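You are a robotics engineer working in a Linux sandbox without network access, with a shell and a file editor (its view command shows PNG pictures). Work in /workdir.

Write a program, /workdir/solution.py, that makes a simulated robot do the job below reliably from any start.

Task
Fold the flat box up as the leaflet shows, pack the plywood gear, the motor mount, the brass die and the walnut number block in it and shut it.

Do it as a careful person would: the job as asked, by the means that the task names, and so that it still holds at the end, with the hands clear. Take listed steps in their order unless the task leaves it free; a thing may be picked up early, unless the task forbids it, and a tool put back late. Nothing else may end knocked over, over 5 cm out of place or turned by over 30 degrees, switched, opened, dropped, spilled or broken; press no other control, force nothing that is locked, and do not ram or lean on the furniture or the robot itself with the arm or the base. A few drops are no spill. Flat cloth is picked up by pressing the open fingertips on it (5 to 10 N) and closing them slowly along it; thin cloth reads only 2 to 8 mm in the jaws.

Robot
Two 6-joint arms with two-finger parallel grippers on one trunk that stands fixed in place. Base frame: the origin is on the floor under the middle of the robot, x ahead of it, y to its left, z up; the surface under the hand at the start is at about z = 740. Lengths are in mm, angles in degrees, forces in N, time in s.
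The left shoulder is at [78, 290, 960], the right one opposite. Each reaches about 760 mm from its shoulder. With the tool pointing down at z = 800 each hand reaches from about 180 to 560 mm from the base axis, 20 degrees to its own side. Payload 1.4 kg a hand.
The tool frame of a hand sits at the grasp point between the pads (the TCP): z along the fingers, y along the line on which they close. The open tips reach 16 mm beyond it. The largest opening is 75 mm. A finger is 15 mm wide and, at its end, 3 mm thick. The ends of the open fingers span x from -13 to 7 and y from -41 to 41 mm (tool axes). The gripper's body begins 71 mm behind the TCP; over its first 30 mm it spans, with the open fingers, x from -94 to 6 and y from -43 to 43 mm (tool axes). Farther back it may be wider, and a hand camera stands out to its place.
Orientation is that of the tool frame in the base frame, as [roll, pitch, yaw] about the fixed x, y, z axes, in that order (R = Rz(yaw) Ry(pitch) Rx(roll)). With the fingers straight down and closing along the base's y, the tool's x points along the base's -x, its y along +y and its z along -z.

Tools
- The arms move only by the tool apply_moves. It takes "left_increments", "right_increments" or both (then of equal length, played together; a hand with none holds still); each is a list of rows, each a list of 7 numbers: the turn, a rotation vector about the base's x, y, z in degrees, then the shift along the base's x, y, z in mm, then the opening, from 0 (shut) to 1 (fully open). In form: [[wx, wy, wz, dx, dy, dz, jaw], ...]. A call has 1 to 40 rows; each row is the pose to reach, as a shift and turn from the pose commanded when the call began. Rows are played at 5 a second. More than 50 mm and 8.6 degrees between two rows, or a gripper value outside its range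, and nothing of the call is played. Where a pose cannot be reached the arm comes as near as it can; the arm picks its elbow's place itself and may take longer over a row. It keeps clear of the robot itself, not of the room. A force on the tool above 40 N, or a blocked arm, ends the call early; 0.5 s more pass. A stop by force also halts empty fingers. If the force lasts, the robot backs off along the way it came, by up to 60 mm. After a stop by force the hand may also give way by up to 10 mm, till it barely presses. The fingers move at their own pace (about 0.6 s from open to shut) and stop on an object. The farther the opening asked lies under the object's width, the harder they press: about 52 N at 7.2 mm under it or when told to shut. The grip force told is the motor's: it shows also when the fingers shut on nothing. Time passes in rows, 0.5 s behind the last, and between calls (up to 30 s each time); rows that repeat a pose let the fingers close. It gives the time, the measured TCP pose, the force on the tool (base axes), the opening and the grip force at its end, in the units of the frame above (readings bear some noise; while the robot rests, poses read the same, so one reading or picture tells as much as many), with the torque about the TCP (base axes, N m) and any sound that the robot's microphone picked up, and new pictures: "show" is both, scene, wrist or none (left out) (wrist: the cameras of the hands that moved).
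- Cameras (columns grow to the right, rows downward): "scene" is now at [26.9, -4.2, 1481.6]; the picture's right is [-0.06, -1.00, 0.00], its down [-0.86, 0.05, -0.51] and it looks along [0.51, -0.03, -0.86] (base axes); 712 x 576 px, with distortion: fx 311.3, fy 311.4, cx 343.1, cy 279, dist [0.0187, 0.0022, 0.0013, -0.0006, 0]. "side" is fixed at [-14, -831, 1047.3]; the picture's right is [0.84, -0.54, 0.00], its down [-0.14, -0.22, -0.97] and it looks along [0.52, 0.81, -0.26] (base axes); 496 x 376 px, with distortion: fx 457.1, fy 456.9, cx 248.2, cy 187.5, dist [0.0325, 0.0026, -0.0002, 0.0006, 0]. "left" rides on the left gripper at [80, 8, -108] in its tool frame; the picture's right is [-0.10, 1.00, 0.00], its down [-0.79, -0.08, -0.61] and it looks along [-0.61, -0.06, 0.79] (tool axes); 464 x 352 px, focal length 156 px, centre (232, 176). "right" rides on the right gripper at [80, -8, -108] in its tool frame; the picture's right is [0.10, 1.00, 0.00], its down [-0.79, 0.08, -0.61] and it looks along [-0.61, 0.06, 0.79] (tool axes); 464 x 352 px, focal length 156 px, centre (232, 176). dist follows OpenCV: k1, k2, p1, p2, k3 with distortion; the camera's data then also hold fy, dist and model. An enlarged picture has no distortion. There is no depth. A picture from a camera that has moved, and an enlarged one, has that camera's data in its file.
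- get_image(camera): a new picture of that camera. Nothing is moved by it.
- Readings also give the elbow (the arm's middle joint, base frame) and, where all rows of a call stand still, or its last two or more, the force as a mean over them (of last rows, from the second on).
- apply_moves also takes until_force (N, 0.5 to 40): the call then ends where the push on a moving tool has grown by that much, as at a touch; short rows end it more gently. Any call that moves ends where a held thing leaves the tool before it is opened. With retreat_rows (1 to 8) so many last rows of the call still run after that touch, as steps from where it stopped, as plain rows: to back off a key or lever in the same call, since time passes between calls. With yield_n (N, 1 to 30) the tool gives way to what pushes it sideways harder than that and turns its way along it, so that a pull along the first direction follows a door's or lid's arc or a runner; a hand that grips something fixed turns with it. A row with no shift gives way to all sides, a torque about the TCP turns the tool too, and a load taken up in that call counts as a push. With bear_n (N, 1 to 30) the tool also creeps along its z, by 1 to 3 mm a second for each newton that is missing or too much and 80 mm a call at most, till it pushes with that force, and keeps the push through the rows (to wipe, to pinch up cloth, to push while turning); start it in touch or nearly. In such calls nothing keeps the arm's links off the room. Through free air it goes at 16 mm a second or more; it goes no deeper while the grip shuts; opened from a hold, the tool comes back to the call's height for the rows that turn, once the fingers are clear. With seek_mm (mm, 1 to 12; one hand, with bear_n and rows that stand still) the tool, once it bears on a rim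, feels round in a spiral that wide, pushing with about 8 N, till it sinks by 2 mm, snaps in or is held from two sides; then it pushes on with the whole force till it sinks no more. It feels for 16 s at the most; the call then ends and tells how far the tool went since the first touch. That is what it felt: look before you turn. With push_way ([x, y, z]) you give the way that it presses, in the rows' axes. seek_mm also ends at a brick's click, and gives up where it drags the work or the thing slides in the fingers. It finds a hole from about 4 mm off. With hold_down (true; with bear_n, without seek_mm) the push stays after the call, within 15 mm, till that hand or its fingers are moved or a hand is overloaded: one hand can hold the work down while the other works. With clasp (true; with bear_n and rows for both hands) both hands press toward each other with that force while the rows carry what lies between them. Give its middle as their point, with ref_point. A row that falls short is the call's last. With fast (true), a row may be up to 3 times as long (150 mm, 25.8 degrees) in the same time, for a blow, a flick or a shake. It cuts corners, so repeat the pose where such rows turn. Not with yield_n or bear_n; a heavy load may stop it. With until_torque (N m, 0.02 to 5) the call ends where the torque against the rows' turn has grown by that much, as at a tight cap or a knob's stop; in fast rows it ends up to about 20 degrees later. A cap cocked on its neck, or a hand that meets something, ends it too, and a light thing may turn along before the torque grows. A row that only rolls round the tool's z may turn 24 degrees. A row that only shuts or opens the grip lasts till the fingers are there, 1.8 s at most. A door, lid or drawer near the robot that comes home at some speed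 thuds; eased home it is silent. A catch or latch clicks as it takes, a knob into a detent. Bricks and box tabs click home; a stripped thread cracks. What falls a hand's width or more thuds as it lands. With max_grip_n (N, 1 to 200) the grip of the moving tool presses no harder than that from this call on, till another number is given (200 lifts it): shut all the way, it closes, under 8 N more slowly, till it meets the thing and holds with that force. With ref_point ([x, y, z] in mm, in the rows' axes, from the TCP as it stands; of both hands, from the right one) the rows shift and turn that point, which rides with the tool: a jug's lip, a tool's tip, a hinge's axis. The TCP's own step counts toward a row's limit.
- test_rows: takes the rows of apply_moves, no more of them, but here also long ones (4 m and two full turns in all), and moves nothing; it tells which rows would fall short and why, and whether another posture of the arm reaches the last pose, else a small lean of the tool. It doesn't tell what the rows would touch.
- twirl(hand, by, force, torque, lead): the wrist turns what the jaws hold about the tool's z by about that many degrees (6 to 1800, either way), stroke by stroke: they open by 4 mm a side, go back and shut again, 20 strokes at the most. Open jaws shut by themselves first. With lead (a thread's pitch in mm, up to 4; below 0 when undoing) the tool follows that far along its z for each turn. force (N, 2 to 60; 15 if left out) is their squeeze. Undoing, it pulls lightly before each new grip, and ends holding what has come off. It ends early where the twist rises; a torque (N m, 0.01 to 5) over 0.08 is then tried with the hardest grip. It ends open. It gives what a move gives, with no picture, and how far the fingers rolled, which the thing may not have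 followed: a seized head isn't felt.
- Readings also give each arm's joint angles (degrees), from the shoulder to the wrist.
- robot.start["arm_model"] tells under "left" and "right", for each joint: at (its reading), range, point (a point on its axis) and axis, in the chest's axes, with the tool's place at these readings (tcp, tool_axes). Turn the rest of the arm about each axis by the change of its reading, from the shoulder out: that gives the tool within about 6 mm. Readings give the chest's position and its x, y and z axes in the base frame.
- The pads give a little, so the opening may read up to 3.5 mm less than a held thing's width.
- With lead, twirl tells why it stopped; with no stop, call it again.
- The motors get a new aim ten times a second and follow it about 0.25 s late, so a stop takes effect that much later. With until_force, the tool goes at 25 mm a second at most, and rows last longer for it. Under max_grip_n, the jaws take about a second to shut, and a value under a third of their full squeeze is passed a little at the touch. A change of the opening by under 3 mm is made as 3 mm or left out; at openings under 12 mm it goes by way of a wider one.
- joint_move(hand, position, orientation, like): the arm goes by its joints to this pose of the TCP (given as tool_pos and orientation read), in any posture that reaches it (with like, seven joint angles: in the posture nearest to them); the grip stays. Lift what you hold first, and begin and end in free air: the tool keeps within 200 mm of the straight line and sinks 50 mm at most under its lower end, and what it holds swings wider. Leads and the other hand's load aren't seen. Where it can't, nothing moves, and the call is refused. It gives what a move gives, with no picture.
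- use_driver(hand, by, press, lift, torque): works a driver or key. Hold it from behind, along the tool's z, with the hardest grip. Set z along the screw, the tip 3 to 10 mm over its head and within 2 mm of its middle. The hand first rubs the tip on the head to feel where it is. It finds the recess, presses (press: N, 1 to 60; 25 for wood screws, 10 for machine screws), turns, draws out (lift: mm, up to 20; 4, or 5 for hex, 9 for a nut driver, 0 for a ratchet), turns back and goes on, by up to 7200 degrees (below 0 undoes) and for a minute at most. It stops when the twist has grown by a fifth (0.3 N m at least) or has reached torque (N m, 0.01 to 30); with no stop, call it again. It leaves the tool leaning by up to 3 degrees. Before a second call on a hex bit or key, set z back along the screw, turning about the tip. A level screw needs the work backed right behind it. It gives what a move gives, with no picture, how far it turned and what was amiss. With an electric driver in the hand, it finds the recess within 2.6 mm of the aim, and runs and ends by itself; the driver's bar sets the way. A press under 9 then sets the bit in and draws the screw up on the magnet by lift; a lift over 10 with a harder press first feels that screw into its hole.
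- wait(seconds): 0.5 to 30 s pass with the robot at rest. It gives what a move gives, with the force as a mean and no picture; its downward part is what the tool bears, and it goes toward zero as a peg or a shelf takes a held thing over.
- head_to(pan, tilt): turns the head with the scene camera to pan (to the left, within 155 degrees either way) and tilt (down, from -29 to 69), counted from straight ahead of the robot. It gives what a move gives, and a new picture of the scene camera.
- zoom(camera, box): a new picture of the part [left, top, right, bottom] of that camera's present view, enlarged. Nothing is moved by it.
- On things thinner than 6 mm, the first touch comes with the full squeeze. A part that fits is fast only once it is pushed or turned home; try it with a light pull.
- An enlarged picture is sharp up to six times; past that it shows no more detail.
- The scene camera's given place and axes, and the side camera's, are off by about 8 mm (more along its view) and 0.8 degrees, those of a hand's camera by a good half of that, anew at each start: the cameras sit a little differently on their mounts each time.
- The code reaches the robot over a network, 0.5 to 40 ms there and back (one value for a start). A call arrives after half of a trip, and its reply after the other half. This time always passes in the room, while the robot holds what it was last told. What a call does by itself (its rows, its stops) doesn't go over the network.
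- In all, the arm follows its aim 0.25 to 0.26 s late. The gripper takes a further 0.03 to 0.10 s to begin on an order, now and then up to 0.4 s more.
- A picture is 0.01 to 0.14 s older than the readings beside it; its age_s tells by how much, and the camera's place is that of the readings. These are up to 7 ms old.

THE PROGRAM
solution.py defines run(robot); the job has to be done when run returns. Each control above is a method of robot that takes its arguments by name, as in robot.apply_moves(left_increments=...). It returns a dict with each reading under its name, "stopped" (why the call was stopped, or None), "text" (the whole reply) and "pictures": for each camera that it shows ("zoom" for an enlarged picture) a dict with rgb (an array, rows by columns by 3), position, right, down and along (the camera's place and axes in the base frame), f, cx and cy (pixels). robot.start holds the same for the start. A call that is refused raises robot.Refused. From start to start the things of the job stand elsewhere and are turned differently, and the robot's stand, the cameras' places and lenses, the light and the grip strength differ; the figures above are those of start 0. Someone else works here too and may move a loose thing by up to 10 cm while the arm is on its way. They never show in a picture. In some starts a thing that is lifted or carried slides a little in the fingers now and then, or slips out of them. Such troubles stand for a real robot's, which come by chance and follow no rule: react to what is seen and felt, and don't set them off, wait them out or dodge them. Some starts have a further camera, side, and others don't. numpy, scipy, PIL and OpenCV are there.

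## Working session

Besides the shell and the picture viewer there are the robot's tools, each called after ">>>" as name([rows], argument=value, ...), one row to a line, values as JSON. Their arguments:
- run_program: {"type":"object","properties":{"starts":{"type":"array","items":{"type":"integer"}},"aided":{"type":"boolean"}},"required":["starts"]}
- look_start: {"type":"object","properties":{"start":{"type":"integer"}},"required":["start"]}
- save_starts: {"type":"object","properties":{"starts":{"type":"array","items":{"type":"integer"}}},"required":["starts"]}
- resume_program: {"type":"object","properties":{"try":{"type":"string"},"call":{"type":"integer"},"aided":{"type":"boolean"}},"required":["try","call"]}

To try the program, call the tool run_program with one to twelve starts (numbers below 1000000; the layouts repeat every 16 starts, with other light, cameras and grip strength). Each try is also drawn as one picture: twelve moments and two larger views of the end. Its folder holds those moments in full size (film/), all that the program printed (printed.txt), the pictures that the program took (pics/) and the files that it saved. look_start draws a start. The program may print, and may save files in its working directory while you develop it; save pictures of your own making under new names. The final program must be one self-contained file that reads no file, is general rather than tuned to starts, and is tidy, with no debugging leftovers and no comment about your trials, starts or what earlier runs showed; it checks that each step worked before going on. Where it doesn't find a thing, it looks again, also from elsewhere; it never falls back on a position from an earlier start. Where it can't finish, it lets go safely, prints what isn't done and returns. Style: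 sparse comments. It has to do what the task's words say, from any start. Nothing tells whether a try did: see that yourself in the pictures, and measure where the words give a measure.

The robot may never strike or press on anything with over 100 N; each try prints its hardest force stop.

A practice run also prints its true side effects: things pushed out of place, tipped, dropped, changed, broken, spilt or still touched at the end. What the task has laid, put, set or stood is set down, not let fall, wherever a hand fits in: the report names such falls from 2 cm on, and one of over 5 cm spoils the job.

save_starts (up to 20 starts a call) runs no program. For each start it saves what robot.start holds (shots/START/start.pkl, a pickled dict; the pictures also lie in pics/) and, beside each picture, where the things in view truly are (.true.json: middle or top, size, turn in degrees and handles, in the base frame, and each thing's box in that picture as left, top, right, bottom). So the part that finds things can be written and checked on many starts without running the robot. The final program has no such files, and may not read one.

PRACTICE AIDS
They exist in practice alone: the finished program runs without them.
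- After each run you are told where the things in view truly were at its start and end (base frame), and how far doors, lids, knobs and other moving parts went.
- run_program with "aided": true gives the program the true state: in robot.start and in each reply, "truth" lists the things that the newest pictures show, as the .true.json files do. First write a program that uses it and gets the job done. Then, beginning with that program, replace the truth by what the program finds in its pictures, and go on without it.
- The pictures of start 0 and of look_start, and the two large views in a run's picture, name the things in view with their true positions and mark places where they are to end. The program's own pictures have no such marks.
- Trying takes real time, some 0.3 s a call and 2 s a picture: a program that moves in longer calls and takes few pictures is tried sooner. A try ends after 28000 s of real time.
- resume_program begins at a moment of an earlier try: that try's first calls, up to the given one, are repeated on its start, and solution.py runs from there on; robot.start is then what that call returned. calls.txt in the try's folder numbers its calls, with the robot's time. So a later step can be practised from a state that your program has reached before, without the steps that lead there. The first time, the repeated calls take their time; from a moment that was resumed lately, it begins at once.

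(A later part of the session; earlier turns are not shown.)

View /workdir/runs/095_start172/film.png

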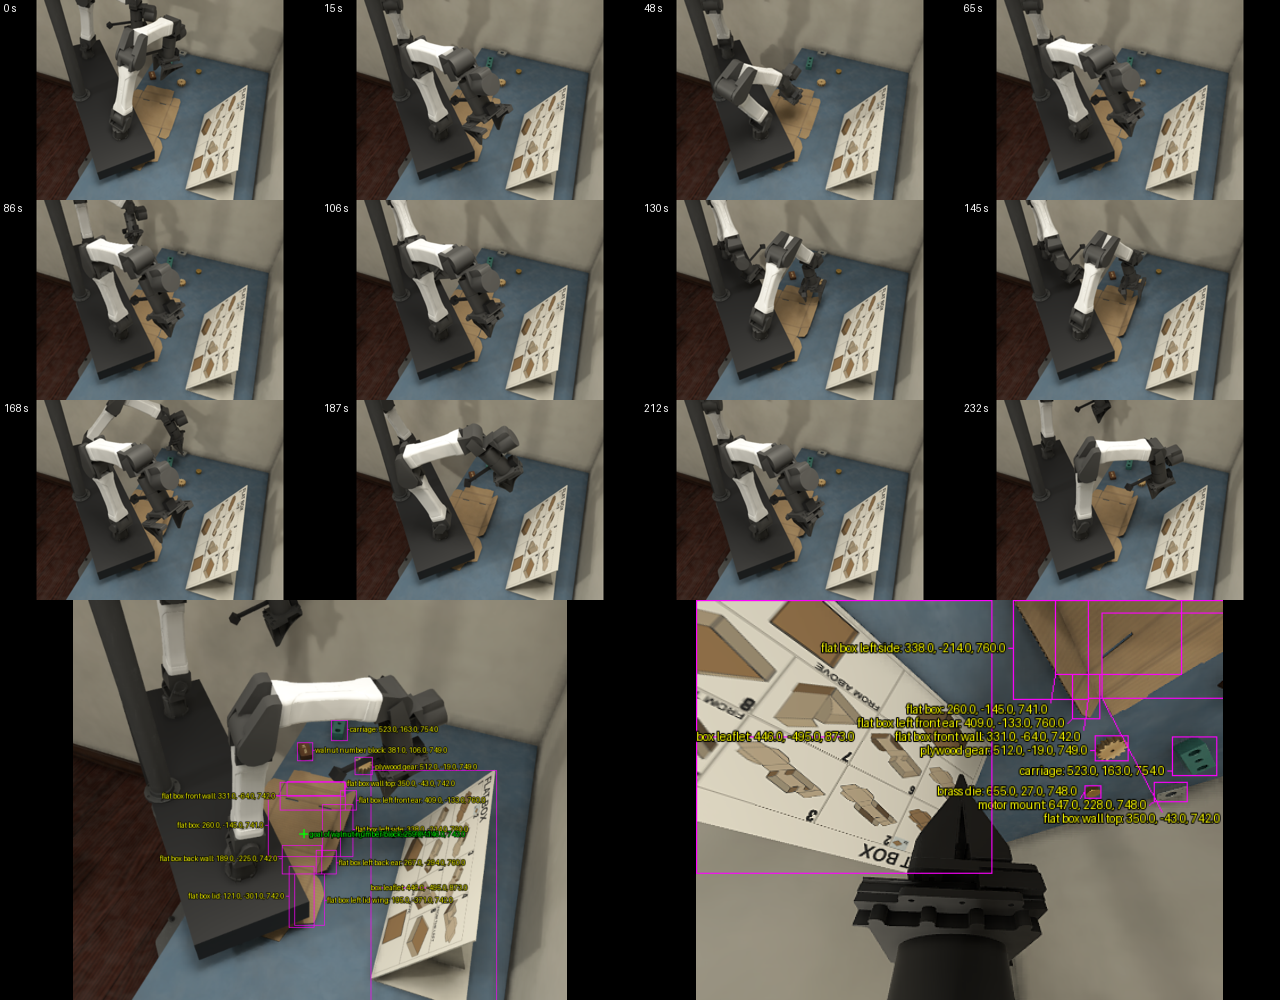

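View /workdir/runs/095_start164/film.png

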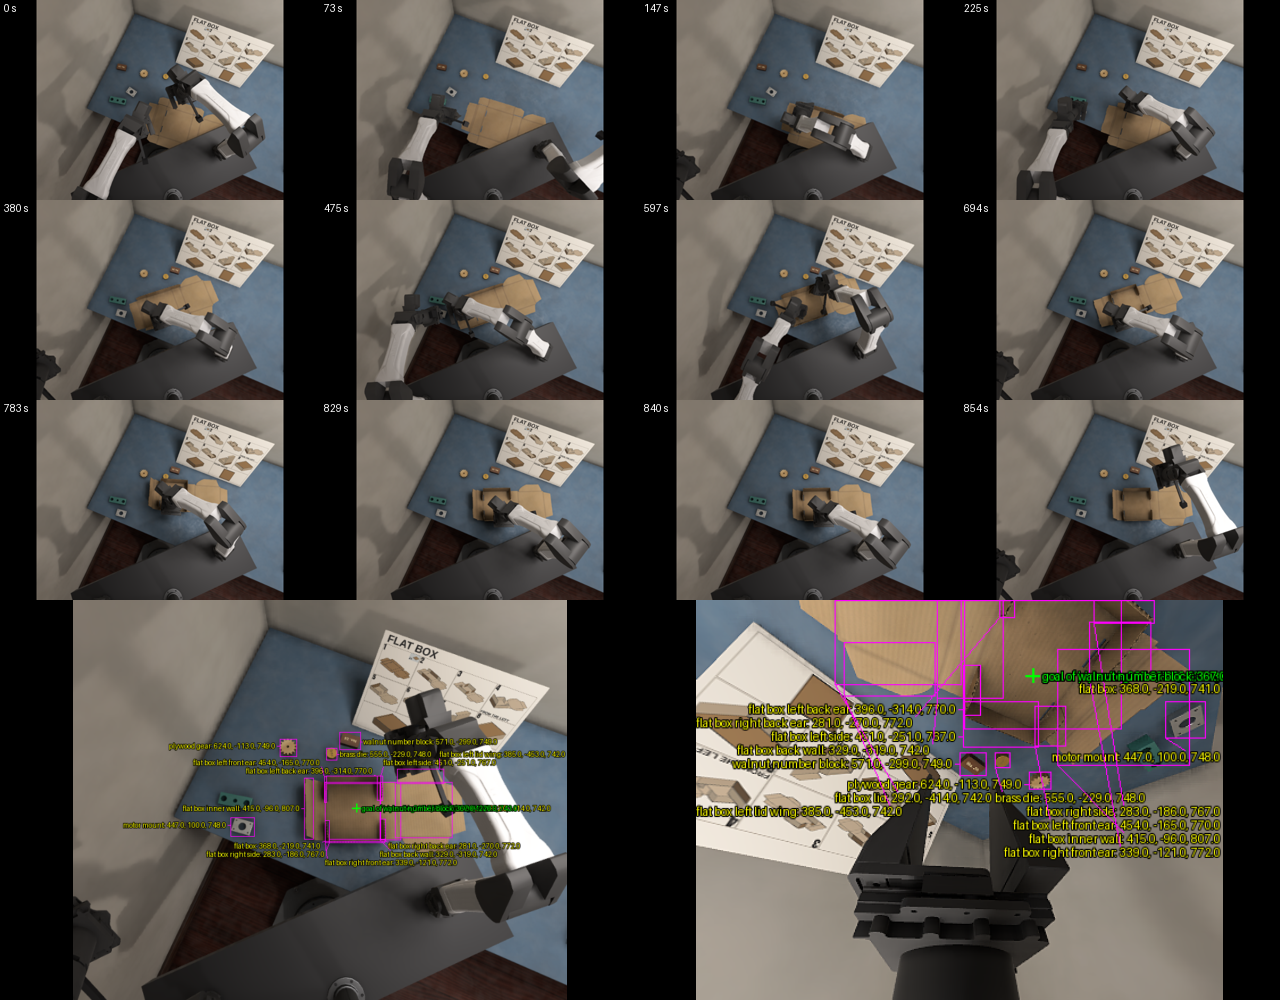

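```bash
cd /workdir/dev; mkdir -p v095; for m in $(cat modules.txt) main; do cp $m.py v095/; done; cat watch.py; ls ../runs/095_start172/pics | grep png | tr '\n' ' '
```

```text
SIDES, WINGS = ('side+', 'side-'), ('wing+', 'wing-')
FRONT_EARS, BACK_EARS = ('front_ear+', 'front_ear-'), ('back_ear+', 'back_ear-')
ROLL = 'front', 'top', 'inner'
GROUPS = [(name,) for name in SIDES] + [('back', 'lid'), ROLL] + [(name,) for name in FRONT_EARS + BACK_EARS + WINGS + ('flap',)]
LID_STATES = [{'back': back, 'lid': lid} for back, lid in ((40, 10), (55, 25), (75, 35), (90, 60), (90, 91))]


def rolled(front, fold):
    return {'front': front, 'top': 0.42 * fold, 'inner': 0.58 * fold}


def trial_angles(belief, group):
    """Angles to try for creases that are found together, and what speaks against each beforehand."""
    def round_about(names, least, step, most):
        middle, spread = sum(belief[name] for name in names), max(np.hypot(belief.spread(names[0]), belief.spread(names[-1])) / 1.4, 2)
        reach = max(3.5 * spread, least)
        values = middle + step * np.arange(-(reach // step), reach // step + 1)
        values = values[(values > min(middle, 0) - 7) & (values < max(most, middle + 1))]
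        return values, np.minimum(((values - middle) / spread) ** 2 / 2, 4 if spread > 4 else 7)

    if len(group) == 1:
        values, against = round_about(group, 130, 1.5, 125)
        return {group[0]: values}, against
    first, against_first = round_about(group[:1], 12, 2.5 if group == ROLL else 1.5, 97)
    second, against_second = round_about(group[1:], 12, 4 if group == ROLL else 2, 186 if group == ROLL else 97)
    first, second = (a.ravel() for a in np.meshgrid(first, second, indexing='ij'))
    against = np.add.outer(against_first, against_second).ravel()
    if group == ROLL:  # once the front wall has sprung back, so has its fold
        return rolled(first, second), against + 99 * ((first < 70) & (second > 120))
    return dict(zip(group, (first, second))), against


def view_stroke(angles, targets, seed, crease=None):
    """Poses from which a hand's camera sees points of the box's frame, and if asked, how a crease stands."""
    R, rng = leanings(55, 700, seed)[0], np.random.default_rng(seed)
    distance = rng.uniform(190, 430, (len(R), 1))
    eyes = targets[rng.integers(len(targets), size=len(R))] - R @ ry(-14)[:, 2] * distance
    T = poses_of(R, eyes - R @ CAMERA_IN_TOOL['left'][:3, 3])
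    cost = (distance[:, 0] - 190) / 50
    if crease:
        poses, names = panel_poses(np.eye(4), angles), [crease, 'inner'] if crease in ROLL else [crease]
        points, along = rim_points(poses, names)
        moved = rim_points(panel_poses(np.eye(4), {**angles, crease: angles[crease] + 1}), names)[0] - points
        rays = points - eyes[:, None]
        shown = nearest_card(poses, eyes, points + 0 * rays) > 0.97
        gain = (shown * np.abs((np.cross(rays, along) * moved).sum(-1)) / (rays * rays).sum(-1)).sum(1)
        cost = 16 * (1 - gain / (gain.max() + 1e-9))
    stroke = Stroke(T[:, None], 0, shapes_of(angles, [{}]), cost=cost)
    keep = (card_gap(stroke.T[:, 0, :3, 3], panel_poses(np.eye(4), angles)) > 50) & (stroke.T[:, 0, 2, 3] > 90)
    stroke.T, stroke.slack, stroke.cost = stroke.T[keep], stroke.slack[keep], stroke.cost[keep]
    return stroke


class Watcher(Mover):
    """Keeps track of the box, the parts and the room."""
    in_sight = True

    def __init__(self, robot):
        super().__init__(robot)
        self.views, self.glances, self.wanted, self.last_seen = [], 0, tuple(PARTS), {}
        self.wide, *self.first_views = (self.view(name, robot.start['pictures'][name]) for name in ('scene', 'left', 'right'))

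    def part_pose(self, name):
        return self.room.blocks[name][0]

    def set_part(self, name, T):
        T = pose(self.belief.box()[:3, :3], T[:3, 3]) if name in ROUND else T
        self.room.blocks[name] = T, PARTS[name] * (-0.5, -0.5, 0), PARTS[name] * (0.5, 0.5, 1)
        self.last_seen[name] = T[:3, 3]
        for other, block in list(self.room.blocks.items()):
            if other.startswith('thing') and np.linalg.norm(block[0][:3, 3] - T[:3, 3]) < 20:
                del self.room.blocks[other]

    def close_up(self, view, points):
        """A camera's present view, enlarged round these points."""
        px = view.project(points)
        middle = np.clip((px.min(0) + px.max(0)) / 2, 0, view.size)
        half = np.array(view.size) * np.clip((np.ptp(px, axis=0) / view.size).max() * 0.58, 1 / 12, 0.5)
        middle = np.clip(middle, half, view.size - half)
        return self.zoomed(view.name, np.r_[middle - half, middle + half])

    def fit(self, view, reaches=(10, 6, 4, 3)):
        """Updates the belief with a picture, unless the two can't be brought to agree."""
        belief = self.belief
        before = belief.x.copy(), belief.P.copy()
        belief.observe(view, belief.sure(), reaches)
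        said = rim_evidence(view, belief.panels(), belief.sure())
        if (said == -1).sum() < 12 + 0.45 * (said > 0.3).sum():
            return True
        belief.x, belief.P = before
        view.T = belief.camera(view, belief[view.name])
        return False

    def locate(self, turn=45):
        """Finds the box anywhere on the table, also if its raised lid stands otherwise than was thought."""
        belief = self.belief
        before = belief.x.copy(), belief.P.copy()
        self.wide.T = belief.camera(self.wide, belief['scene'])
        shapes = [{**belief.angles(), **lid} for lid in [{}] + LID_STATES * bool(belief['back'] > 27)]
        place, shape, match = find_box(self.wide, shapes, belief['box'][:2], belief['box'][2] + np.arange(-turn, turn, 3))
        belief.put_box(place, 15, 4)
        if shape is not shapes[0]:
            for name in ('back', 'lid'):
                belief.expect(name, shape[name], 10)
        if match > 0.4 and self.fit(self.wide):
            self.views = []
            return True
        belief.x, belief.P = before
        return False

    def look(self, *cameras):
        """Updates the belief with new pictures, and gives whether the box was found in them."""
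        found = True
        for name in cameras:
            view = self.close_up(self.wide, rim_points(self.belief.panels(), PANELS)[0][0]) if name == 'scene' else self.picture(name)
            self.belief.loosen(0.5, 0.1)
            if not self.fit(view, (14, 8, 4, 3)):
                self.wide = self.picture('scene')
                self.locate()
                view.T = self.belief.camera(view, self.belief[name])
                found &= self.fit(view)
            self.views = self.views[-4:] + [view]
        for group in GROUPS:
            self.gauge(group)
        return found

    def gauge(self, group):
        """Tries angles for these creases on the pictures taken since the box was last touched."""
        belief = self.belief
        vague = [name for name in belief.vague() if name not in group]
        if hangs_from(group[0], vague) or group[0] in FRONT_EARS and belief['front'] > 30 and not set(group) & set(belief.vague()):
            return
        names = [name for name in PANELS if hangs_from(name, group) and not hangs_from(name, vague)]
        trials, against = trial_angles(belief, group)
        poses = panel_poses(belief.box(), {**belief.angles(), **trials})
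        score = sum(rim_evidence(view, poses, names).sum(1) for view in self.views) - against
        best, points = score.argmax(), rim_points(poses, names)[0]
        others = np.linalg.norm(points - points[best], axis=-1).max(1) > 7
        clear = score[best] - score[others].max() > 5
        bar = 0.8 * score[best] if np.linalg.norm(points[best] - points[against.argmin()], axis=-1).max() < 30 else 0
        if set(group) & set(belief.vague()) or clear and others[against.argmin()] and score[against < 1.2].max() < bar:
            for name in group:
                if clear:
                    belief.expect(name, trials[name][best], 2.5)
                belief.guess[name] = trials[name][best]
            if clear:
                for view in self.views:
                    belief.observe(view, names, (3, 3))

    def disturb(self, changes={}, shift=3):
        """The box has been touched; changes gives the expected angle and spread of the creases worked on."""
        belief, self.views = self.belief, []
        belief.loosen(shift, shift / 3)
        for name in CREASES:
            if name in changes:
                belief.expect(name, *changes[name])
            elif abs(belief[name]) > 4 or PANELS[name][0] in changes:
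                belief.expect(name, belief[name], max(belief.spread(name), 2))

    def glance(self, targets, crease=None, sides=tuple(SIGN), used=()):
        """Brings a hand's camera to where it sees these points, by a short move or, to calibrate, in a posture unlike those used."""
        self.glances += 1
        ways = self.room.ways(view_stroke(self.belief.angles(), np.reshape(targets, (-1, 3)), self.glances, crease), self.belief.box(), sides, 60)

        def merit(way):
            move = np.abs((way.q[0] - self.arms[way.side].q) * (1.2, 1.2, 1, 0.8, 0.8, 0.7)).max()
            novelty = min([np.linalg.norm((way.q[0] - q) * (2, 1, 1, 1, 1.3, 0.6)) for q in used], default=0)
            return way.score - move / 14 + min(novelty, 100) / 4 - 4 * (arms_gap(self.balls(OTHER[way.side]), way.balls).min() < 30)

        for way in sorted(ways, key=merit, reverse=True)[:8]:
            if arms_gap(self.balls(OTHER[way.side]), way.balls).min() >= 30 or self.park(OTHER[way.side], way.balls):
                if self.try_go(way.side, way.q[0], 0):
                    return way.side

    def measure(self, side):
        """Looks until it is known how every crease stands, or takes the best guess."""
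        belief = self.belief
        self.in_sight = self.look(side, 'scene')
        if not self.in_sight:
            for side in SIGN:
                self.park(side, parks=PARKS[::-1])
            self.in_sight = self.look('scene')
        for turn in range(9):
            vague = [group for group in GROUPS if set(group) & set(belief.vague())]
            if not vague:
                return
            crease = 'inner' if vague[0] == ROLL else vague[0][-1]
            angles = {**belief.angles(), **{name: belief.guess.get(name, belief[name]) for name in vague[0]}}
            side = self.glance(rim_points(panel_poses(np.eye(4), angles), [crease])[0][0].mean(0), crease)
            if side:
                self.look(side)
            if turn % 3 == 2 and set(vague[0]) & set(belief.vague()):
                self.settle_for(vague[0])
        self.settle_for(belief.vague())

    def settle_for(self, names):
        for name in names:
            self.belief.expect(name, self.belief.guess.get(name, self.belief[name]), 3.9)

    def calibrate(self, side, count):
        """Pictures of the box from many postures tell how the arm and its camera truly stand."""
        spots = np.array([(u, v, 0) for u in (-200, -100, 0, 80, 150) for v in (-70, 0, 70)])
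        spots, used = spots[apply(self.belief.box(), spots)[:, 0] > 230], []
        for _ in range(count):
            if self.glance(spots, sides=[side], used=used):
                used.append(self.arms[side].q)
                first = self.belief.P[self.belief.parts[side], self.belief.parts[side]].diagonal()[3] > 3
                self.fit(self.picture(side), (24, 14, 8, 4, 3) if first else (16, 8, 4, 3))

    def map_room(self, views):
        for view in views:
            view.T = self.belief.camera(view, self.belief['scene'])
        self.room.table, self.room.blocks = find_table(views)
        leaflet, shown = find_leaflet(views, self.room.table)
        if shown > 0.1:
            self.room.blocks['leaflet'] = leaflet
        for view in views[::-1]:
            self.map_things(view)

    def map_things(self, view):
        """Notes the loose things that have gone from their places and those that have come into view."""
        blocks = self.room.blocks
        for name, block in list(blocks.items()):
            if block[2][2] < 40 and name != 'leaflet' and is_gone(view, block):
                del blocks[name]
        for name in self.wanted:
            if name not in blocks:
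                self.spot(name, view, (560, 0), vec(560, 750), 0.75)
        known = [apply(T, outline(name)) for name, T in self.belief.panels().items()]
        for block in find_things(view, self.room.table, known + [top_of(blocks[name]) for name in ['leaflet', *PARTS] if name in blocks]):
            near = [name for name in blocks if name.startswith('thing') and block_gap(apply(inv(blocks[name][0]), block[0][:3, 3]), *blocks[name][1:]) < 10]
            if not near or block[2][:2].prod() > blocks[near[0]][2][:2].prod():
                blocks[near[0] if near else 'thing %d' % (self.glances + len(blocks) * 1000)] = block

    def check_things(self):
        self.wide = self.picture('scene')
        self.map_things(self.wide)

    def spot(self, name, view, near, span, least=0.7):
        """Looks for a part in a picture, on the table or on the card."""
        T, match = find_part(view, name, near, span, self.room.table)
        if match < least or self.room.inset(T[:3, 3]) < 0:
            return False
        if card_gap(T[:3, 3], self.belief.panels()) < 3:
            T = find_part(view, name, T[:3, 3], 8, self.room.table, TABLE_Z + CARD)[0]
        self.set_part(name, T)
        return True

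    def spot_closely(self, name, view, near, span):
        return self.spot(name, self.close_up(view, near + vec(span, span, 0) * [[0.8], [-0.8]]), near, span)

    def survey(self):
        """Finds everything and calibrates the arms, with looks past each arm in turn."""
        self.belief.put_box((350, 0, 0), 30, 5)
        if not self.locate(180):
            raise Trouble('the flat box is not to be seen')
        views = [self.wide]
        self.map_room(views)
        while self.first_views:
            self.fit(self.first_views.pop(), (24, 14, 8, 4, 3))
        for side in ('left', 'right'):
            self.park(side, parks=PARKS[::-1])
        for side in (None, 'right', 'left'):
            if side:
                self.park(OTHER[side], parks=PARKS[::-1])
                self.calibrate(side, 9)
            self.wide = self.picture('scene')
            self.fit(self.wide)
            self.look('scene')
            views.append(self.wide)
            self.map_room(views)
000_left.png 000_right.png 000_scene.png 000_side.png 005_scene.png 006_zoom.png 010_right.png 012_right.png 015_right.png 017_right.png 020_right.png 022_right.png 025_right.png 027_right.png 030_right.png 031_scene.png 032_zoom.png 036_left.png 039_left.png 042_left.png 044_left.png 047_left.png 049_left.png 052_left.png 054_left.png 058_left.png 059_scene.png 060_zoom.png 061_scene.png 064_right.png 070_right.png 071_zoom.png 072_scene.png 075_right.png 080_right.png 081_zoom.png 082_scene.png 083_scene.png 088_scene.png 089_zoom.png 090_zoom.png 092_left.png 093_zoom.png 094_scene.png 095_zoom.png 096_zoom.png 099_scene.png 100_zoom.png 101_zoom.png 103_right.png 104_zoom.png 105_scene.png 106_zoom.png 107_zoom.png 110_scene.png 111_zoom.png 112_zoom.png 114_left.png 115_zoom.png 116_scene.png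 117_zoom.png 118_zoom.png 121_scene.png 122_zoom.png 123_zoom.png 125_right.png 126_zoom.png 127_scene.png 128_zoom.png 129_zoom.png 132_scene.png 133_zoom.png 134_zoom.png 136_left.png 137_zoom.png 138_scene.png 139_zoom.png 140_zoom.png 
```

```bash
cd /workdir/dev; export OMP_NUM_THREADS=1 OPENBLAS_NUM_THREADS=1; cat t10.py off.py; sed -n 1,110p vision.py; grep -n "def view\b\|def view(" -A22 motion.py; grep -n "def zoomed\|def picture" -A8 motion.py; python3 t10.py 095_start172 59 89 92 93 136 137
```

```text
from lib import *
import sys
d=glob.glob(f'/workdir/runs/{sys.argv[1]}')[0]; ims=[]
for n in sys.argv[2:]:
    p=glob.glob(f'{d}/pics/{int(n):03d}_*.png')[0]
    im=np.array(Image.open(p).convert('RGB')); w=520
    im=cv2.resize(im,(w,int(w*0.78)),interpolation=cv2.INTER_AREA if im.shape[1]>w else cv2.INTER_CUBIC)
    im=np.clip(im*(125/im.mean()),0,255).astype(np.uint8); cv2.putText(im,p.split('/')[-1][:-4],(4,18),0,0.6,(255,255,0),2); ims.append(im)
montage(ims,3,'/tmp/a.png')
import json,pickle,glob,time,os
import numpy as np, cv2
from PIL import Image
def start(i): return pickle.load(open(f'/workdir/shots/{i}/start.pkl','rb'))
def truth(i):
    T={}
    for f in glob.glob(f'/workdir/shots/{i}/pics/*.true.json'):
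        for t in json.load(open(f))['things']: T[t['name']]=t
    return T
def loadpic(path):
    p=json.load(open(path.replace('.png','.json')))
    p={k:(np.array(v) if isinstance(v,list) else v) for k,v in p.items()}
    p['rgb']=np.array(Image.open(path).convert('RGB'))
    return p
def proj(p,X):
    X=np.asarray(X,float)-p['position']
    z=X@p['along']; x=X@p['right']/z; y=X@p['down']/z
    if 'dist' in p:
        k1,k2,p1,p2,k3=p['dist']; r2=x*x+y*y; g=1+k1*r2+k2*r2**2+k3*r2**3
        x,y=x*g+2*p1*x*y+p2*(r2+2*x*x), y*g+p1*(r2+2*y*y)+2*p2*x*y
    u=np.stack([p['f']*x+p['cx'],p.get('fy',p['f'])*y+p['cy']],-1)
    u[z<1]=-1e4
    return u
def rect(p,X):
    u=proj(p,X).astype(np.float32)
    return cv2.remap(p['rgb'],u[...,0],u[...,1],cv2.INTER_LINEAR)
def montage(ims,cols,path,scale=1):
    ims=[np.array(Image.open(i).convert('RGB')) if isinstance(i,str) else i for i in ims]
    if scale!=1: ims=[cv2.resize(i,None,fx=scale,fy=scale,interpolation=cv2.INTER_AREA) for i in ims]
    h=max(i.shape[0] for i in ims); w=max(i.shape[1] for i in ims)
    M=np.zeros((h*((len(ims)+cols-1)//cols),w*cols,3),np.uint8)
    for k,i in enumerate(ims): M[k//cols*h:k//cols*h+i.shape[0],k%cols*w:k%cols*w+i.shape[1]]=i
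    Image.fromarray(M).save(path)


CARD_TINT, TABLE_TINT = 0.47, -0.31


def log_tint(rgb):
    return np.log((rgb[..., 0] + 3) / (rgb[..., 2] + 3))


def log_green(rgb):
    return np.log((rgb[..., 1] + 3) ** 2 / (rgb[..., 0] + 3) / (rgb[..., 2] + 3)) / 2


def between(values, low, high, soft):
    return np.clip(np.minimum(values - low, high - values) / soft + 0.5, 0, 1)


def colour_gains(name, picture):
    """Undoes a camera's colour cast, by the robot's grey and the peaks of card and table."""
    rgb = cv2.blur(picture['rgb'].astype(np.float32), (5, 5))
    if name == 'scene':
        view = View(picture)
        px = view.project(plan_grid((50, 0), (90, 400), 15, TRUNK[1][2]).reshape(-1, 3))
        grey = rgb[tuple(px[view.inside(px)].astype(int).T[::-1])]
    else:
        grey = rgb[-32:-2:2, 200:270:2].reshape(-1, 3)
    lit = rgb[rgb.mean(2) > 45][::7]
    tint = log_tint(lit)
    tries = np.median(log_tint(grey)) - 0.02 + np.linspace(-0.13, 0.13, 27)
    near = lambda value: np.exp(-0.5 * ((tint - value) / 0.04) ** 2).sum() + 20
    red = tries[np.argmax([near(w + CARD_TINT) * near(w + TABLE_TINT) for w in tries])]
    green = np.median(np.r_[log_green(lit[np.abs(tint - red - TABLE_TINT) < 0.05]) - 0.02, log_green(grey)])
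    return np.exp(np.float32([-red / 2, -green, red / 2]))


def plan_grid(centre, half, cell, z):
    xs, ys = (c + cell * np.arange(-(h // cell), h // cell + 1) for c, h in zip(centre, np.broadcast_to(half, 2)))
    return np.stack(np.meshgrid(xs, ys, [z], indexing='ij'), -1)[:, :, 0]


class View:
    def __init__(self, picture, gains=np.float32(1)):
        self.rgb = picture['rgb'].astype(np.float32)
        axes = np.array([picture['right'], picture['down'], picture['along']], float).T
        self.told = self.T = pose(Rotation.from_matrix(axes).as_matrix(), picture['position'])
        self.f = vec(picture['f'], picture.get('fy', picture['f']))
        self.c = vec(picture['cx'], picture['cy']) - 0.5
        self.dist = picture.get('dist')
        self.size = self.rgb.shape[1::-1]
        soft = np.minimum(cv2.GaussianBlur(self.rgb, (0, 0), 0.7) * gains, 255 * np.min(gains))
        self.tint, self.light, self.warm = log_tint(soft), soft.mean(2), soft[..., 0] - soft[..., 2]
        self.hue = cv2.GaussianBlur(log_green(soft) - 0.11 * self.tint, (0, 0), 1.0)
        self.card = between(self.tint, 0.27, 2, 0.1) * between(self.hue, -0.08, 0.12, 0.02)
        self.table = between(self.tint, -0.6, -0.16, 0.06) * between(self.hue, 0.0, 0.14, 0.02)
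        self.slopes = np.dstack([slope for image in (np.log(self.light + 8), 2.5 * self.tint)
                                 for slope in np.gradient(cv2.GaussianBlur(image, (0, 0), 0.9))[::-1]])

    def pixels(self, local):
        xy = local[..., :2] / np.maximum(local[..., 2:], 1.0)
        if self.dist is not None:
            k1, k2, p1, p2 = self.dist[:4]
            x, y = xy[..., 0], xy[..., 1]
            r2 = np.minimum(x * x + y * y, 4.0)
            gain = 1 + k1 * r2 + k2 * r2 * r2
            xy = np.stack([x * gain + 2 * p1 * x * y + p2 * (r2 + 2 * x * x),
                           y * gain + p1 * (r2 + 2 * y * y) + 2 * p2 * x * y], -1)
        return xy * self.f + self.c

    def project(self, points):
        local = apply(inv(self.T), points)
        return np.where(local[..., 2:] > 15, self.pixels(local), -99)

    def inside(self, px, margin=2):
        return ((px >= margin) & (px <= np.array(self.size) - 1 - margin)).all(-1)

    def sample(self, image, px):
        rows = np.float32(px.reshape(-1, *px.shape[-2:]))
        return cv2.remap(image, rows[..., 0], rows[..., 1], cv2.INTER_LINEAR).reshape(px.shape[:-1] + image.shape[2:])

    def fill(self, mask, corners, value, scale=1):
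        local, kept = apply(inv(self.T), corners), []
        for a, b in zip(local, np.roll(local, -1, 0)):
            if a[2] > 15:
                kept.append(a)
            if (a[2] > 15) != (b[2] > 15):
                kept.append(a + (b - a) * (15 - a[2]) / (b[2] - a[2]))
        if len(kept) > 2:
            px = (self.pixels(np.array(kept)) + 0.5) * scale - 0.5
            cv2.fillPoly(mask, [np.int32(np.round(px * 16))], value, shift=4)

    def silhouette(self, poses, scale=3):
        mask = np.zeros((self.size[1] * scale, self.size[0] * scale), np.uint8)
        for name, T in poses.items():
            for z in (-CARD / 2, 0, CARD / 2):
                self.fill(mask, apply(T, outline(name, z)), 1, scale)
        return mask


def match_rims(view, poses, reach, names):
    """Pairs points on the box's outline with the nearest card-to-table edge across it."""
    mask = view.silhouette(poses)
    covered = lambda px: view.sample(mask, (px + 0.5) * 3 - 0.5) > 0
    steps = np.arange(-reach - 3, reach + 3.01, 0.5)
    found = {}
    for name in names:
        points, along = RIMS[name]
        T = inv(view.T) @ poses[name]
        px = view.pixels(apply(T, points))
        tangent = view.pixels(apply(T, points + along)) - px
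        normal = tangent[:, ::-1] * (1, -1) / (np.linalg.norm(tangent, axis=1)[:, None] + 1e-9)
122:    def view(self, name, picture):
123-        view = View(picture, self.gains[name])
124-        view.name = name
125-        if name in SIGN:
126-            view.q, view.lag = self.arms[name].q, self.arms[name].lag()
127-        view.T = self.belief.camera(view, self.belief[name])
128-        return view
129-
130-    def picture(self, name):
131-        return self.view(name, self.robot.get_image(camera=name)['pictures'][name])
132-
133-    def zoomed(self, name, box):
134-        return self.view(name, self.robot.zoom(camera=name, box=[int(b) for b in box])['pictures']['zoom'])
135-
136-    def play(self, paths, jaws=None, pushes=None, free=False, **options):
137-        """Runs true tool poses, five a second. A jaw is one opening or one for each pose."""
138-        count = max(len(path) for path in paths.values())
139-        padded = lambda items: list(items) + [items[-1]] * (count - len(items))
140-        steps = {}
141-        for side, path in paths.items():
142-            arm = self.arms[side]
143-            openings = padded(np.atleast_1d((jaws or {}).get(side, arm.jaw)))
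144-            forces = padded(np.atleast_2d((pushes or {}).get(side, np.zeros(3))))
130:    def picture(self, name):
131-        return self.view(name, self.robot.get_image(camera=name)['pictures'][name])
132-
133:    def zoomed(self, name, box):
134-        return self.view(name, self.robot.zoom(camera=name, box=[int(b) for b in box])['pictures']['zoom'])
135-
136-    def play(self, paths, jaws=None, pushes=None, free=False, **options):
137-        """Runs true tool poses, five a second. A jaw is one opening or one for each pose."""
138-        count = max(len(path) for path in paths.values())
139-        padded = lambda items: list(items) + [items[-1]] * (count - len(items))
140-        steps = {}
141-        for side, path in paths.items():
```

View /tmp/a.png

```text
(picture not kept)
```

```bash
cd /workdir/dev; cat fold.py; python3 - <<'E'
import re
L=[l.split() for l in open('/workdir/runs/095_start164/calls.txt')]
print(' '.join('%s:%s%s'%(l[0],l[1].split('.')[0],{'apply_moves':'','get_image':'G','zoom':'Z','wait':'W','joint_move':'J'}.get(l[3],l[3])) for l in L if len(l)>3 and l[0].isdigit() and int(l[0])>240))
E
ls ../runs/095_start164/pics | grep png | tail -75 | tr '\n' ' '
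```

```text
LATCHED = {'top': (78, 2), 'inner': (101, 2), **dict.fromkeys(('front',) + SIDES + FRONT_EARS, (89.5, 2))}
HALF_LATCHED = {'front': (88, 20), 'top': (76, 25), 'inner': (98, 25)}
UNROLLED = {'front': (45, 20), 'top': (25, 25), 'inner': (45, 25), **dict.fromkeys(SIDES, (83, 4))}


def is_latched(angles):
    return angles['front'] > 75 and angles['top'] + angles['inner'] > 150


def is_shut(angles):
    return angles['back'] > 85 and angles['back'] + angles['lid'] > 176


def next_steps(angles, tries):
    """What may be done next, in the leaflet's order. A fold that has been tried often, or that the hands
    can't get at, may stand a little less upright."""
    def short(kind, names, least, free=1):
        return [(kind, name) for name in names if angles[name] < least - 2.5 * max(tries[kind, name] - free, 0)
                - 6 * max(tries['relocate', (kind, name)] - 2, 0)]

    def raising(names, least):
        return short('prise', names, 30, 3) + [step for step in short('bend', names, least) if not short('prise', step[1:], 30, 3)]

    if not is_latched(angles):
        lip = angles['front'] * 1.9 + angles['top'] + angles['inner'] * 0.9
        folded = max(angles[name] for name in FRONT_EARS) > 30
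        free = [side for side in SIDES if all(angles[name] < 30 for name in FRONT_EARS + BACK_EARS if PANELS[name][0] == side)]
        return (raising(free, 79) or [('prise', 'top')] * bool(lip < (14 if folded else 17.5) - max(tries['prise', 'top'] - 2, 0))
                or short('straighten', SIDES, 74)
                or short('sweep', BACK_EARS, 84) + short('sweep', FRONT_EARS, 78) * bool(angles['front'] < 30)
                or short('straighten', SIDES, 81) or [('roll', 'front')])
    slope = angles['back'] + angles['lid']
    if angles['back'] < 27:
        wings = raising(WINGS, 60) + [step for step in short('overbend', WINGS, 88.5, 2) if not raising(step[1:], 60)]
        return (slope < 11 and (raising(['flap'], 60) or wings) or short('sweep', BACK_EARS, 82 + 4 * tries['sweep', 'back'], 2)
                or [('sweep', 'back')] * bool(slope >= 11) + [('lift', 'back')] * bool(slope < 20))
    return []


def outcome(step, angles):
    """The angles to expect after a step, and how far off they may be."""
    kind, name = step
    if step == ('prise', 'top'):
        return {'front': (angles['front'], 2.5), 'top': (angles['top'] + 3, 7), 'inner': (angles['inner'] + 4, 7)}
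    if kind == 'prise':
        return {name: (angles[name] + 12, 10)}
    if name in SIDES + WINGS + ('flap',):
        return {name: (92, 6) if kind == 'overbend' else (83, 8)}
    if 'ear' in name:
        return {name: (87, 10), PANELS[name][0]: (angles[PANELS[name][0]], 5)}
    return {('roll', 'front'): LATCHED,
            ('lift', 'back'): {'back': (18, 7), 'lid': (1, 4.5), 'flap': (angles['flap'], 8)},
            ('sweep', 'back'): {'back': (38, 10), 'lid': (angles['lid'], 5)},
            ('shut', 'lid'): {'back': (90, 16), 'lid': (91, 22)}}[step]


def strokes_for(step, angles, tried=0):
    """The strokes that do a step, for one hand or both; the later ones are second best."""
    kind, name = step
    if kind == 'prise':
        return ([prise_stroke(angles, name, most)] for most in (46, 40, 34))
    if kind == 'bend':
        lesser = overbend_stroke if angles[name] > 54 else bend_stroke
        return ([make(angles, name, most)] for make, most in ((bend_stroke, 52), (bend_stroke, 49), (lesser, 32), (lesser, 24)))
    if kind == 'overbend':
        return ([overbend_stroke(angles, name, most, min(159 + 6 * tried, 171))] for most in (32, 24))
    if kind == 'straighten':
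        return [[carry_stroke(angles, name, 1)]]
    if kind == 'lift':
        return (lift_strokes(angles, roll) for roll in (35, 27, 20))
    if 'ear' in name:  # the back wall jams under an ear that stands out over its crease
        return (ear_strokes(angles, name, most + 6 * bool(tried)) for most in ((165, 157) if name in BACK_EARS else (155,)))
    return [{'roll': roll_strokes, 'sweep': back_strokes, 'shut': lid_strokes}[kind](angles)]


def coming_steps(angles, tries):
    """The steps that are left, each with its strokes, if all goes well."""
    steps, angles = [], dict(angles)
    while not is_shut(angles):
        step = (next_steps(angles, tries) or [('shut', 'lid')])[0]
        steps.append((step, list(strokes_for(step, angles))))
        angles.update({name: angle for name, (angle, _) in outcome(step, angles).items()})
        if step[0] == 'prise':
            angles[step[1]] = 20 if step[1] == 'top' else 35
    return steps


class Folder(Watcher):
    def __init__(self, robot):
        super().__init__(robot)
        self.tries = Counter()

    def with_presses(self, ways, press, box):
        """Those ways of rolling whose pinch leaves room for the other hand to press on the wall."""
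        presses, kept = self.room.ways(press, box, sorted({OTHER[way.side] for way in ways}), 120), []
        for way in ways:
            if others := [p for p in presses if p.side != way.side]:
                gaps = arms_gap(np.array([p.balls[-1] for p in others])[:, None], way.balls[-3:]).min(1)
                lean = np.abs(deflection(others[0].side, np.array([p.q[-1] for p in others]), -25 * UP)).max(1)
                merits = (gaps > 16) * (30 + np.minimum(gaps, 30) / 2 + np.array([p.score for p in others]) / 2 - np.maximum(lean - 9, 0))
                way.score, way.press = way.score + merits.max() - 45, others[merits.argmax()]
                kept += [way] * bool(merits.max())
        return sorted(kept, key=lambda way: -way.score)

    def plan(self, choices, box):
        """The best ways for any of these strokes with the box at this pose, and their score; or None."""
        best = None
        for rank, strokes in enumerate(choices):
            ways = self.room.ways(strokes[0], box)
            if len(strokes) > 2:
                ways = self.with_presses(ways, strokes[2], box)
            found = ways and (self.room.pair(ways, strokes[1], box) if strokes[1:] else (ways[0].score, ways[0]))
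            if found and (not best or found[0] - 4 * rank > best[0]):
                best = found[0] - 4 * rank, *found[1:]
            if best and best[0] > 8 - 4 * rank:
                break
        return best

    def arrive(self, way, alone=True):
        """Brings a hand to a way's first pose and gives the way's poses as the box is seen from there."""
        if alone:
            self.make_room(way)
        planned = self.belief.panels()
        self.go(way, alone=alone)
        lost = not self.look(way.side) and self.in_sight
        shift = rim_points(self.belief.panels(), PANELS)[0] - rim_points(planned, PANELS)[0]
        if lost or np.linalg.norm(shift, axis=-1).max() > 16:
            raise Mishap('the box is not as it was')
        return self.belief.box() @ way.T

    def pin(self, way, holder):
        self.follow(holder.side, self.arrive(holder)[:4], 0, holder.pushes[:4])
        return self.arrive(way, False)

    def unpin(self, holder):
        T = self.arms[holder.side].aimed()
        self.follow(holder.side, [T, hover(T, FLOOR_Z + 90)], 0)

    def prise(self, way):
        """The edge is gripped only as hard as the other finger's friction allows, so the push grows once that bears it all."""
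        side, T, opening, pushes = way.side, self.arrive(way), way.opening, way.pushes
        self.follow(side, T[:6], opening[:6], pushes[:6], max_grip_n=200)
        firm = pushes * np.interp(np.arange(len(T)), (7, 9), (1, 1.7))[:, None]
        self.arms[side].most_lean = 12
        self.play({side: T[6:-5]}, {side: (opening[6] - 14) / 75}, {side: firm[6:-5]}, max_grip_n=18)
        self.arms[side].most_lean = Arm.most_lean
        self.follow(side, T[-5:], opening[-5:], pushes[-5:], max_grip_n=200)

    def bend(self, way):
        T = self.arrive(way)
        self.follow(way.side, T[:-4], way.opening[:-4], way.pushes[:-4], max_grip_n=200)
        self.robot.wait(seconds=8)
        self.follow(way.side, T[-4:], way.opening[-4:], way.pushes[-4:])

    overbend = bend

    def straighten(self, way):
        """A wall that has been pushed outward stays leaning; a pinch sets it upright again."""
        self.follow(way.side, self.arrive(way), way.opening, max_grip_n=200)

    def sweep(self, way, holder, rests=((-3, 5),), mm=14):
        """Does a stroke while the other hand pins the box, with rests (before which step, how long) for the creases to set."""
        T, done = self.pin(way, holder), 0
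        for step, seconds in rests:
            self.follow(way.side, T[done:step], way.opening[done:step], mm=mm, max_grip_n=200)
            self.robot.wait(seconds=seconds)
            done = step
        self.follow(way.side, T[done:], way.opening[done:], mm=mm)
        self.unpin(holder)

    def lift(self, way, holder):
        self.sweep(way, holder, ((-4, 2), (-3, 3)), 20)

    def roll(self, way, holder):
        side, arm, T = way.side, self.arms[way.side], self.pin(way, holder)
        self.follow(side, T[:3], 0, max_grip_n=200)
        self.clicks *= self.belief['front'] > 75
        try:
            for i in range(3, len(T) - 2):
                if way.opening[i] and not way.opening[i - 1]:
                    self.disturb({name: (angle, 9) for name, angle in rolled(88, self.belief['top'] + self.belief['inner']).items()}, 6)
                    self.fit(self.picture(side), (16, 8, 4, 3))
                    T = self.belief.box() @ way.T
                pressing = i >= len(T) - 7
                if self.force(side, T[i], way.opening[i], 18, 6, 3, not pressing) > (16 if pressing else 25):
                    raise Mishap('the front wall does not roll over')
            arm.load[:] = 0
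            for opening in (14, 9.8):  # the jaws leave out small changes, and a tight pinch keeps the tabs from their slots
                self.follow(side, [T[-3]] * 3, opening)
            if self.clicks < 2:
                self.unpin(holder)
                self.disturb({name: (angle, 3) for name, angle in rolled(90, 178).items()}, 6)
                self.press_home(way.press)
        finally:
            arm.load[:] = 0
            self.follow(side, [lifted(arm.tool(), 3 * UP)] * 5, 75 * (arm.jaw > 0))
        self.follow(side, T[-1])
        self.unpin(holder)

    def press_home(self, way):
        arm = self.arms[way.side]
        self.go(way, alone=False)
        self.look(way.side)
        T = self.belief.box() @ way.T
        self.follow(way.side, T[[1, 1]], 0)
        arm.most_lean = 15
        for push in (10, 17, 21, 24, 26, 27):
            if self.clicks < 2 and arm.tool()[2, 3] > T[1, 2, 3] - 22:
                self.follow(way.side, T[[1, 1, 1]], 0, -push * UP)
        arm.most_lean = Arm.most_lean
        self.follow(way.side, T[[1, 1]], 0, -5 * UP)

    def shut(self, way, holder):
        side, T = way.side, self.pin(way, holder)
        H = self.belief.box() @ holder.T
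        self.follow(side, T[:10], 0)
        if self.force(side, T[10], 0, 8, 2.5) > 14:
            self.arms[side].load[:] = 0
            self.follow(side, T[9::-1], 0)
            raise Mishap('the lid sticks')
        self.follow(holder.side, H[10:14], 0, mm=8)
        self.force(holder.side, H[13], 0, 8, 2.5)
        for i in (14, 15, 16):
            self.play({side: [blend(T[i - 1], T[i], 0.5), T[i]], holder.side: [blend(H[i - 1], H[i], 0.5), H[i]]})
            self.arms[side].insist(T[i], 10)
        self.arms[holder.side].load[:] = 0
        self.follow(holder.side, H[17:19], 0)
        self.force(side, T[18], 0, 14, 3)
        self.follow(side, [T[19]] * 3, 0, -8 * UP)
        self.robot.wait(seconds=8)
        self.arms[side].load[:] = 0
        self.follow(side, T[19:], 0)
        self.follow(side, T[9::-1], 0, mm=25)

    def carry(self, way, goal):
        side, T = way.side, self.arrive(way)
        self.follow(side, T[[0, 1, 2, 2, 2]], way.opening[[0, 1, 2, 2, 2]], way.pushes[[0, 1, 1, 2, 2]], max_grip_n=200)
        path = np.array([T[2]] + [B @ way.T[2] for B in line(self.belief.box(), goal, 12, 3) + [goal]])
        ahead = np.diff(path[:, :3, 3], axis=0)
        friction = -0.3 * way.pushes[2, 2] * ahead / np.maximum(np.linalg.norm(ahead, axis=1), 2)[:, None]
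        self.play({side: path[1:]}, pushes={side: way.pushes[2] + friction})
        reached = self.arms[side].tool() @ inv(way.T[2])
        self.belief.put_box((*reached[:2, 3], np.degrees(np.arctan2(reached[1, 0], reached[0, 0]))), 6, 3)
        self.follow(side, self.belief.box() @ way.T[[7, 7, 8]], way.opening[7])

    def attempt(self, action, changes, way, *more):
        """Does something to the box and looks what has come of it."""
        try:
            action(way, *more)
        except Mishap:
            self.withdraw()
            changes = {name: ((angle + self.belief[name]) / 2, spread + abs(angle - self.belief[name]) / 3)
                       for name, (angle, spread) in changes.items()}
        if action == self.roll:
            changes = LATCHED if self.clicks > 1 else HALF_LATCHED if self.clicks else UNROLLED
        self.disturb(changes)
        self.measure(way.side)

    def take(self, steps):
        """Does one of these steps, if the hands can get at it where the box lies; awkwardly only once moving the box has been tried."""
        self.check_things()
        for step in sorted(steps, key=lambda step: 'bend' not in step[0]):
            if self.tries[step] >= 8 + 4 * (step[0] == 'prise'):
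                raise Trouble('the %s does not come right' % step[1].replace('_', ' ').strip('+-'))
            self.room.doubt = max(self.tries[step] - 2 * (step[0] == 'prise'), 0)
            found = self.plan(strokes_for(step, self.belief.angles(), self.tries[step]), self.belief.box())
            self.room.doubt = 0
            if found and (found[0] / (len(found) - 1) > -2 or self.tries['relocate', steps[0]]):
                self.tries[step] += 1
                self.attempt(getattr(self, step[0]), outcome(step, self.belief.angles()), *found[1:])
                return True
        return False
241:548G 242:554 243:559 244:559G 245:564 246:564G 247:564Z 248:565G 249:571 250:578 251:578G 252:582 253:584 254:584G 255:591 256:597W 257:600 258:602 259:602G 260:602Z 261:603G 262:611 263:613 264:613G 265:617 266:620 267:620G 268:627 269:632W 270:635 271:637 272:637G 273:637Z 274:640 275:640G 276:642G 277:644 278:644G 279:648 280:650 281:650G 282:657 283:663W 284:665 285:667 286:667G 287:667Z 288:670 289:670G 290:671G 291:675 292:679 293:679G 294:684 295:684G 296:684Z 297:685G 298:688 299:688G 300:693 301:693G 302:693Z 303:694G 304:699 305:699G 306:702 307:706 308:706G 309:710 310:711 311:712 312:713 313:714 314:715 315:716 316:717 317:718 318:718 319:719 320:720 321:721 322:722 323:723 324:723 325:724 326:725 327:726 328:727 329:728 330:729 331:729 332:730 333:731 334:732 335:734 336:735 337:737 338:737G 339:737G 340:738Z 341:750 342:754 343:754Z 344:755G 345:756G 346:772 347:772G 348:776 349:779 350:781 351:781G 352:781Z 353:782G 354:783G 355:812 356:812G 357:815 358:817 359:819 360:819G 361:819Z 362:820G 363:822 364:822G 365:827 366:827G 367:827Z 368:828G 369:829G 370:833G 371:834G 372:839G 373:840G 374:844G 375:849 376:853
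230_right.png 231_zoom.png 234_left.png 235_scene.png 238_right.png 242_right.png 243_zoom.png 245_right.png 246_scene.png 248_right.png 252_right.png 253_zoom.png 255_left.png 256_scene.png 259_left.png 262_right.png 268_right.png 269_zoom.png 270_scene.png 273_right.png 275_right.png 276_zoom.png 277_scene.png 280_left.png 283_right.png 289_right.png 290_zoom.png 291_scene.png 294_right.png 297_left.png 303_left.png 304_zoom.png 306_left.png 307_scene.png 309_right.png 312_left.png 317_left.png 318_zoom.png 320_right.png 321_scene.png 324_right.png 326_right.png 327_zoom.png 328_scene.png 330_right.png 332_right.png 333_zoom.png 334_scene.png 336_right.png 339_left.png 370_left.png 371_scene.png 372_zoom.png 375_zoom.png 376_scene.png 377_scene.png 379_right.png 383_right.png 384_zoom.png 385_scene.png 386_scene.png 388_right.png 392_right.png 393_zoom.png 394_scene.png 396_right.png 398_right.png 399_zoom.png 400_scene.png 401_scene.png 402_scene.png 403_scene.png 404_scene.png 405_scene.png 406_scene.png 
```

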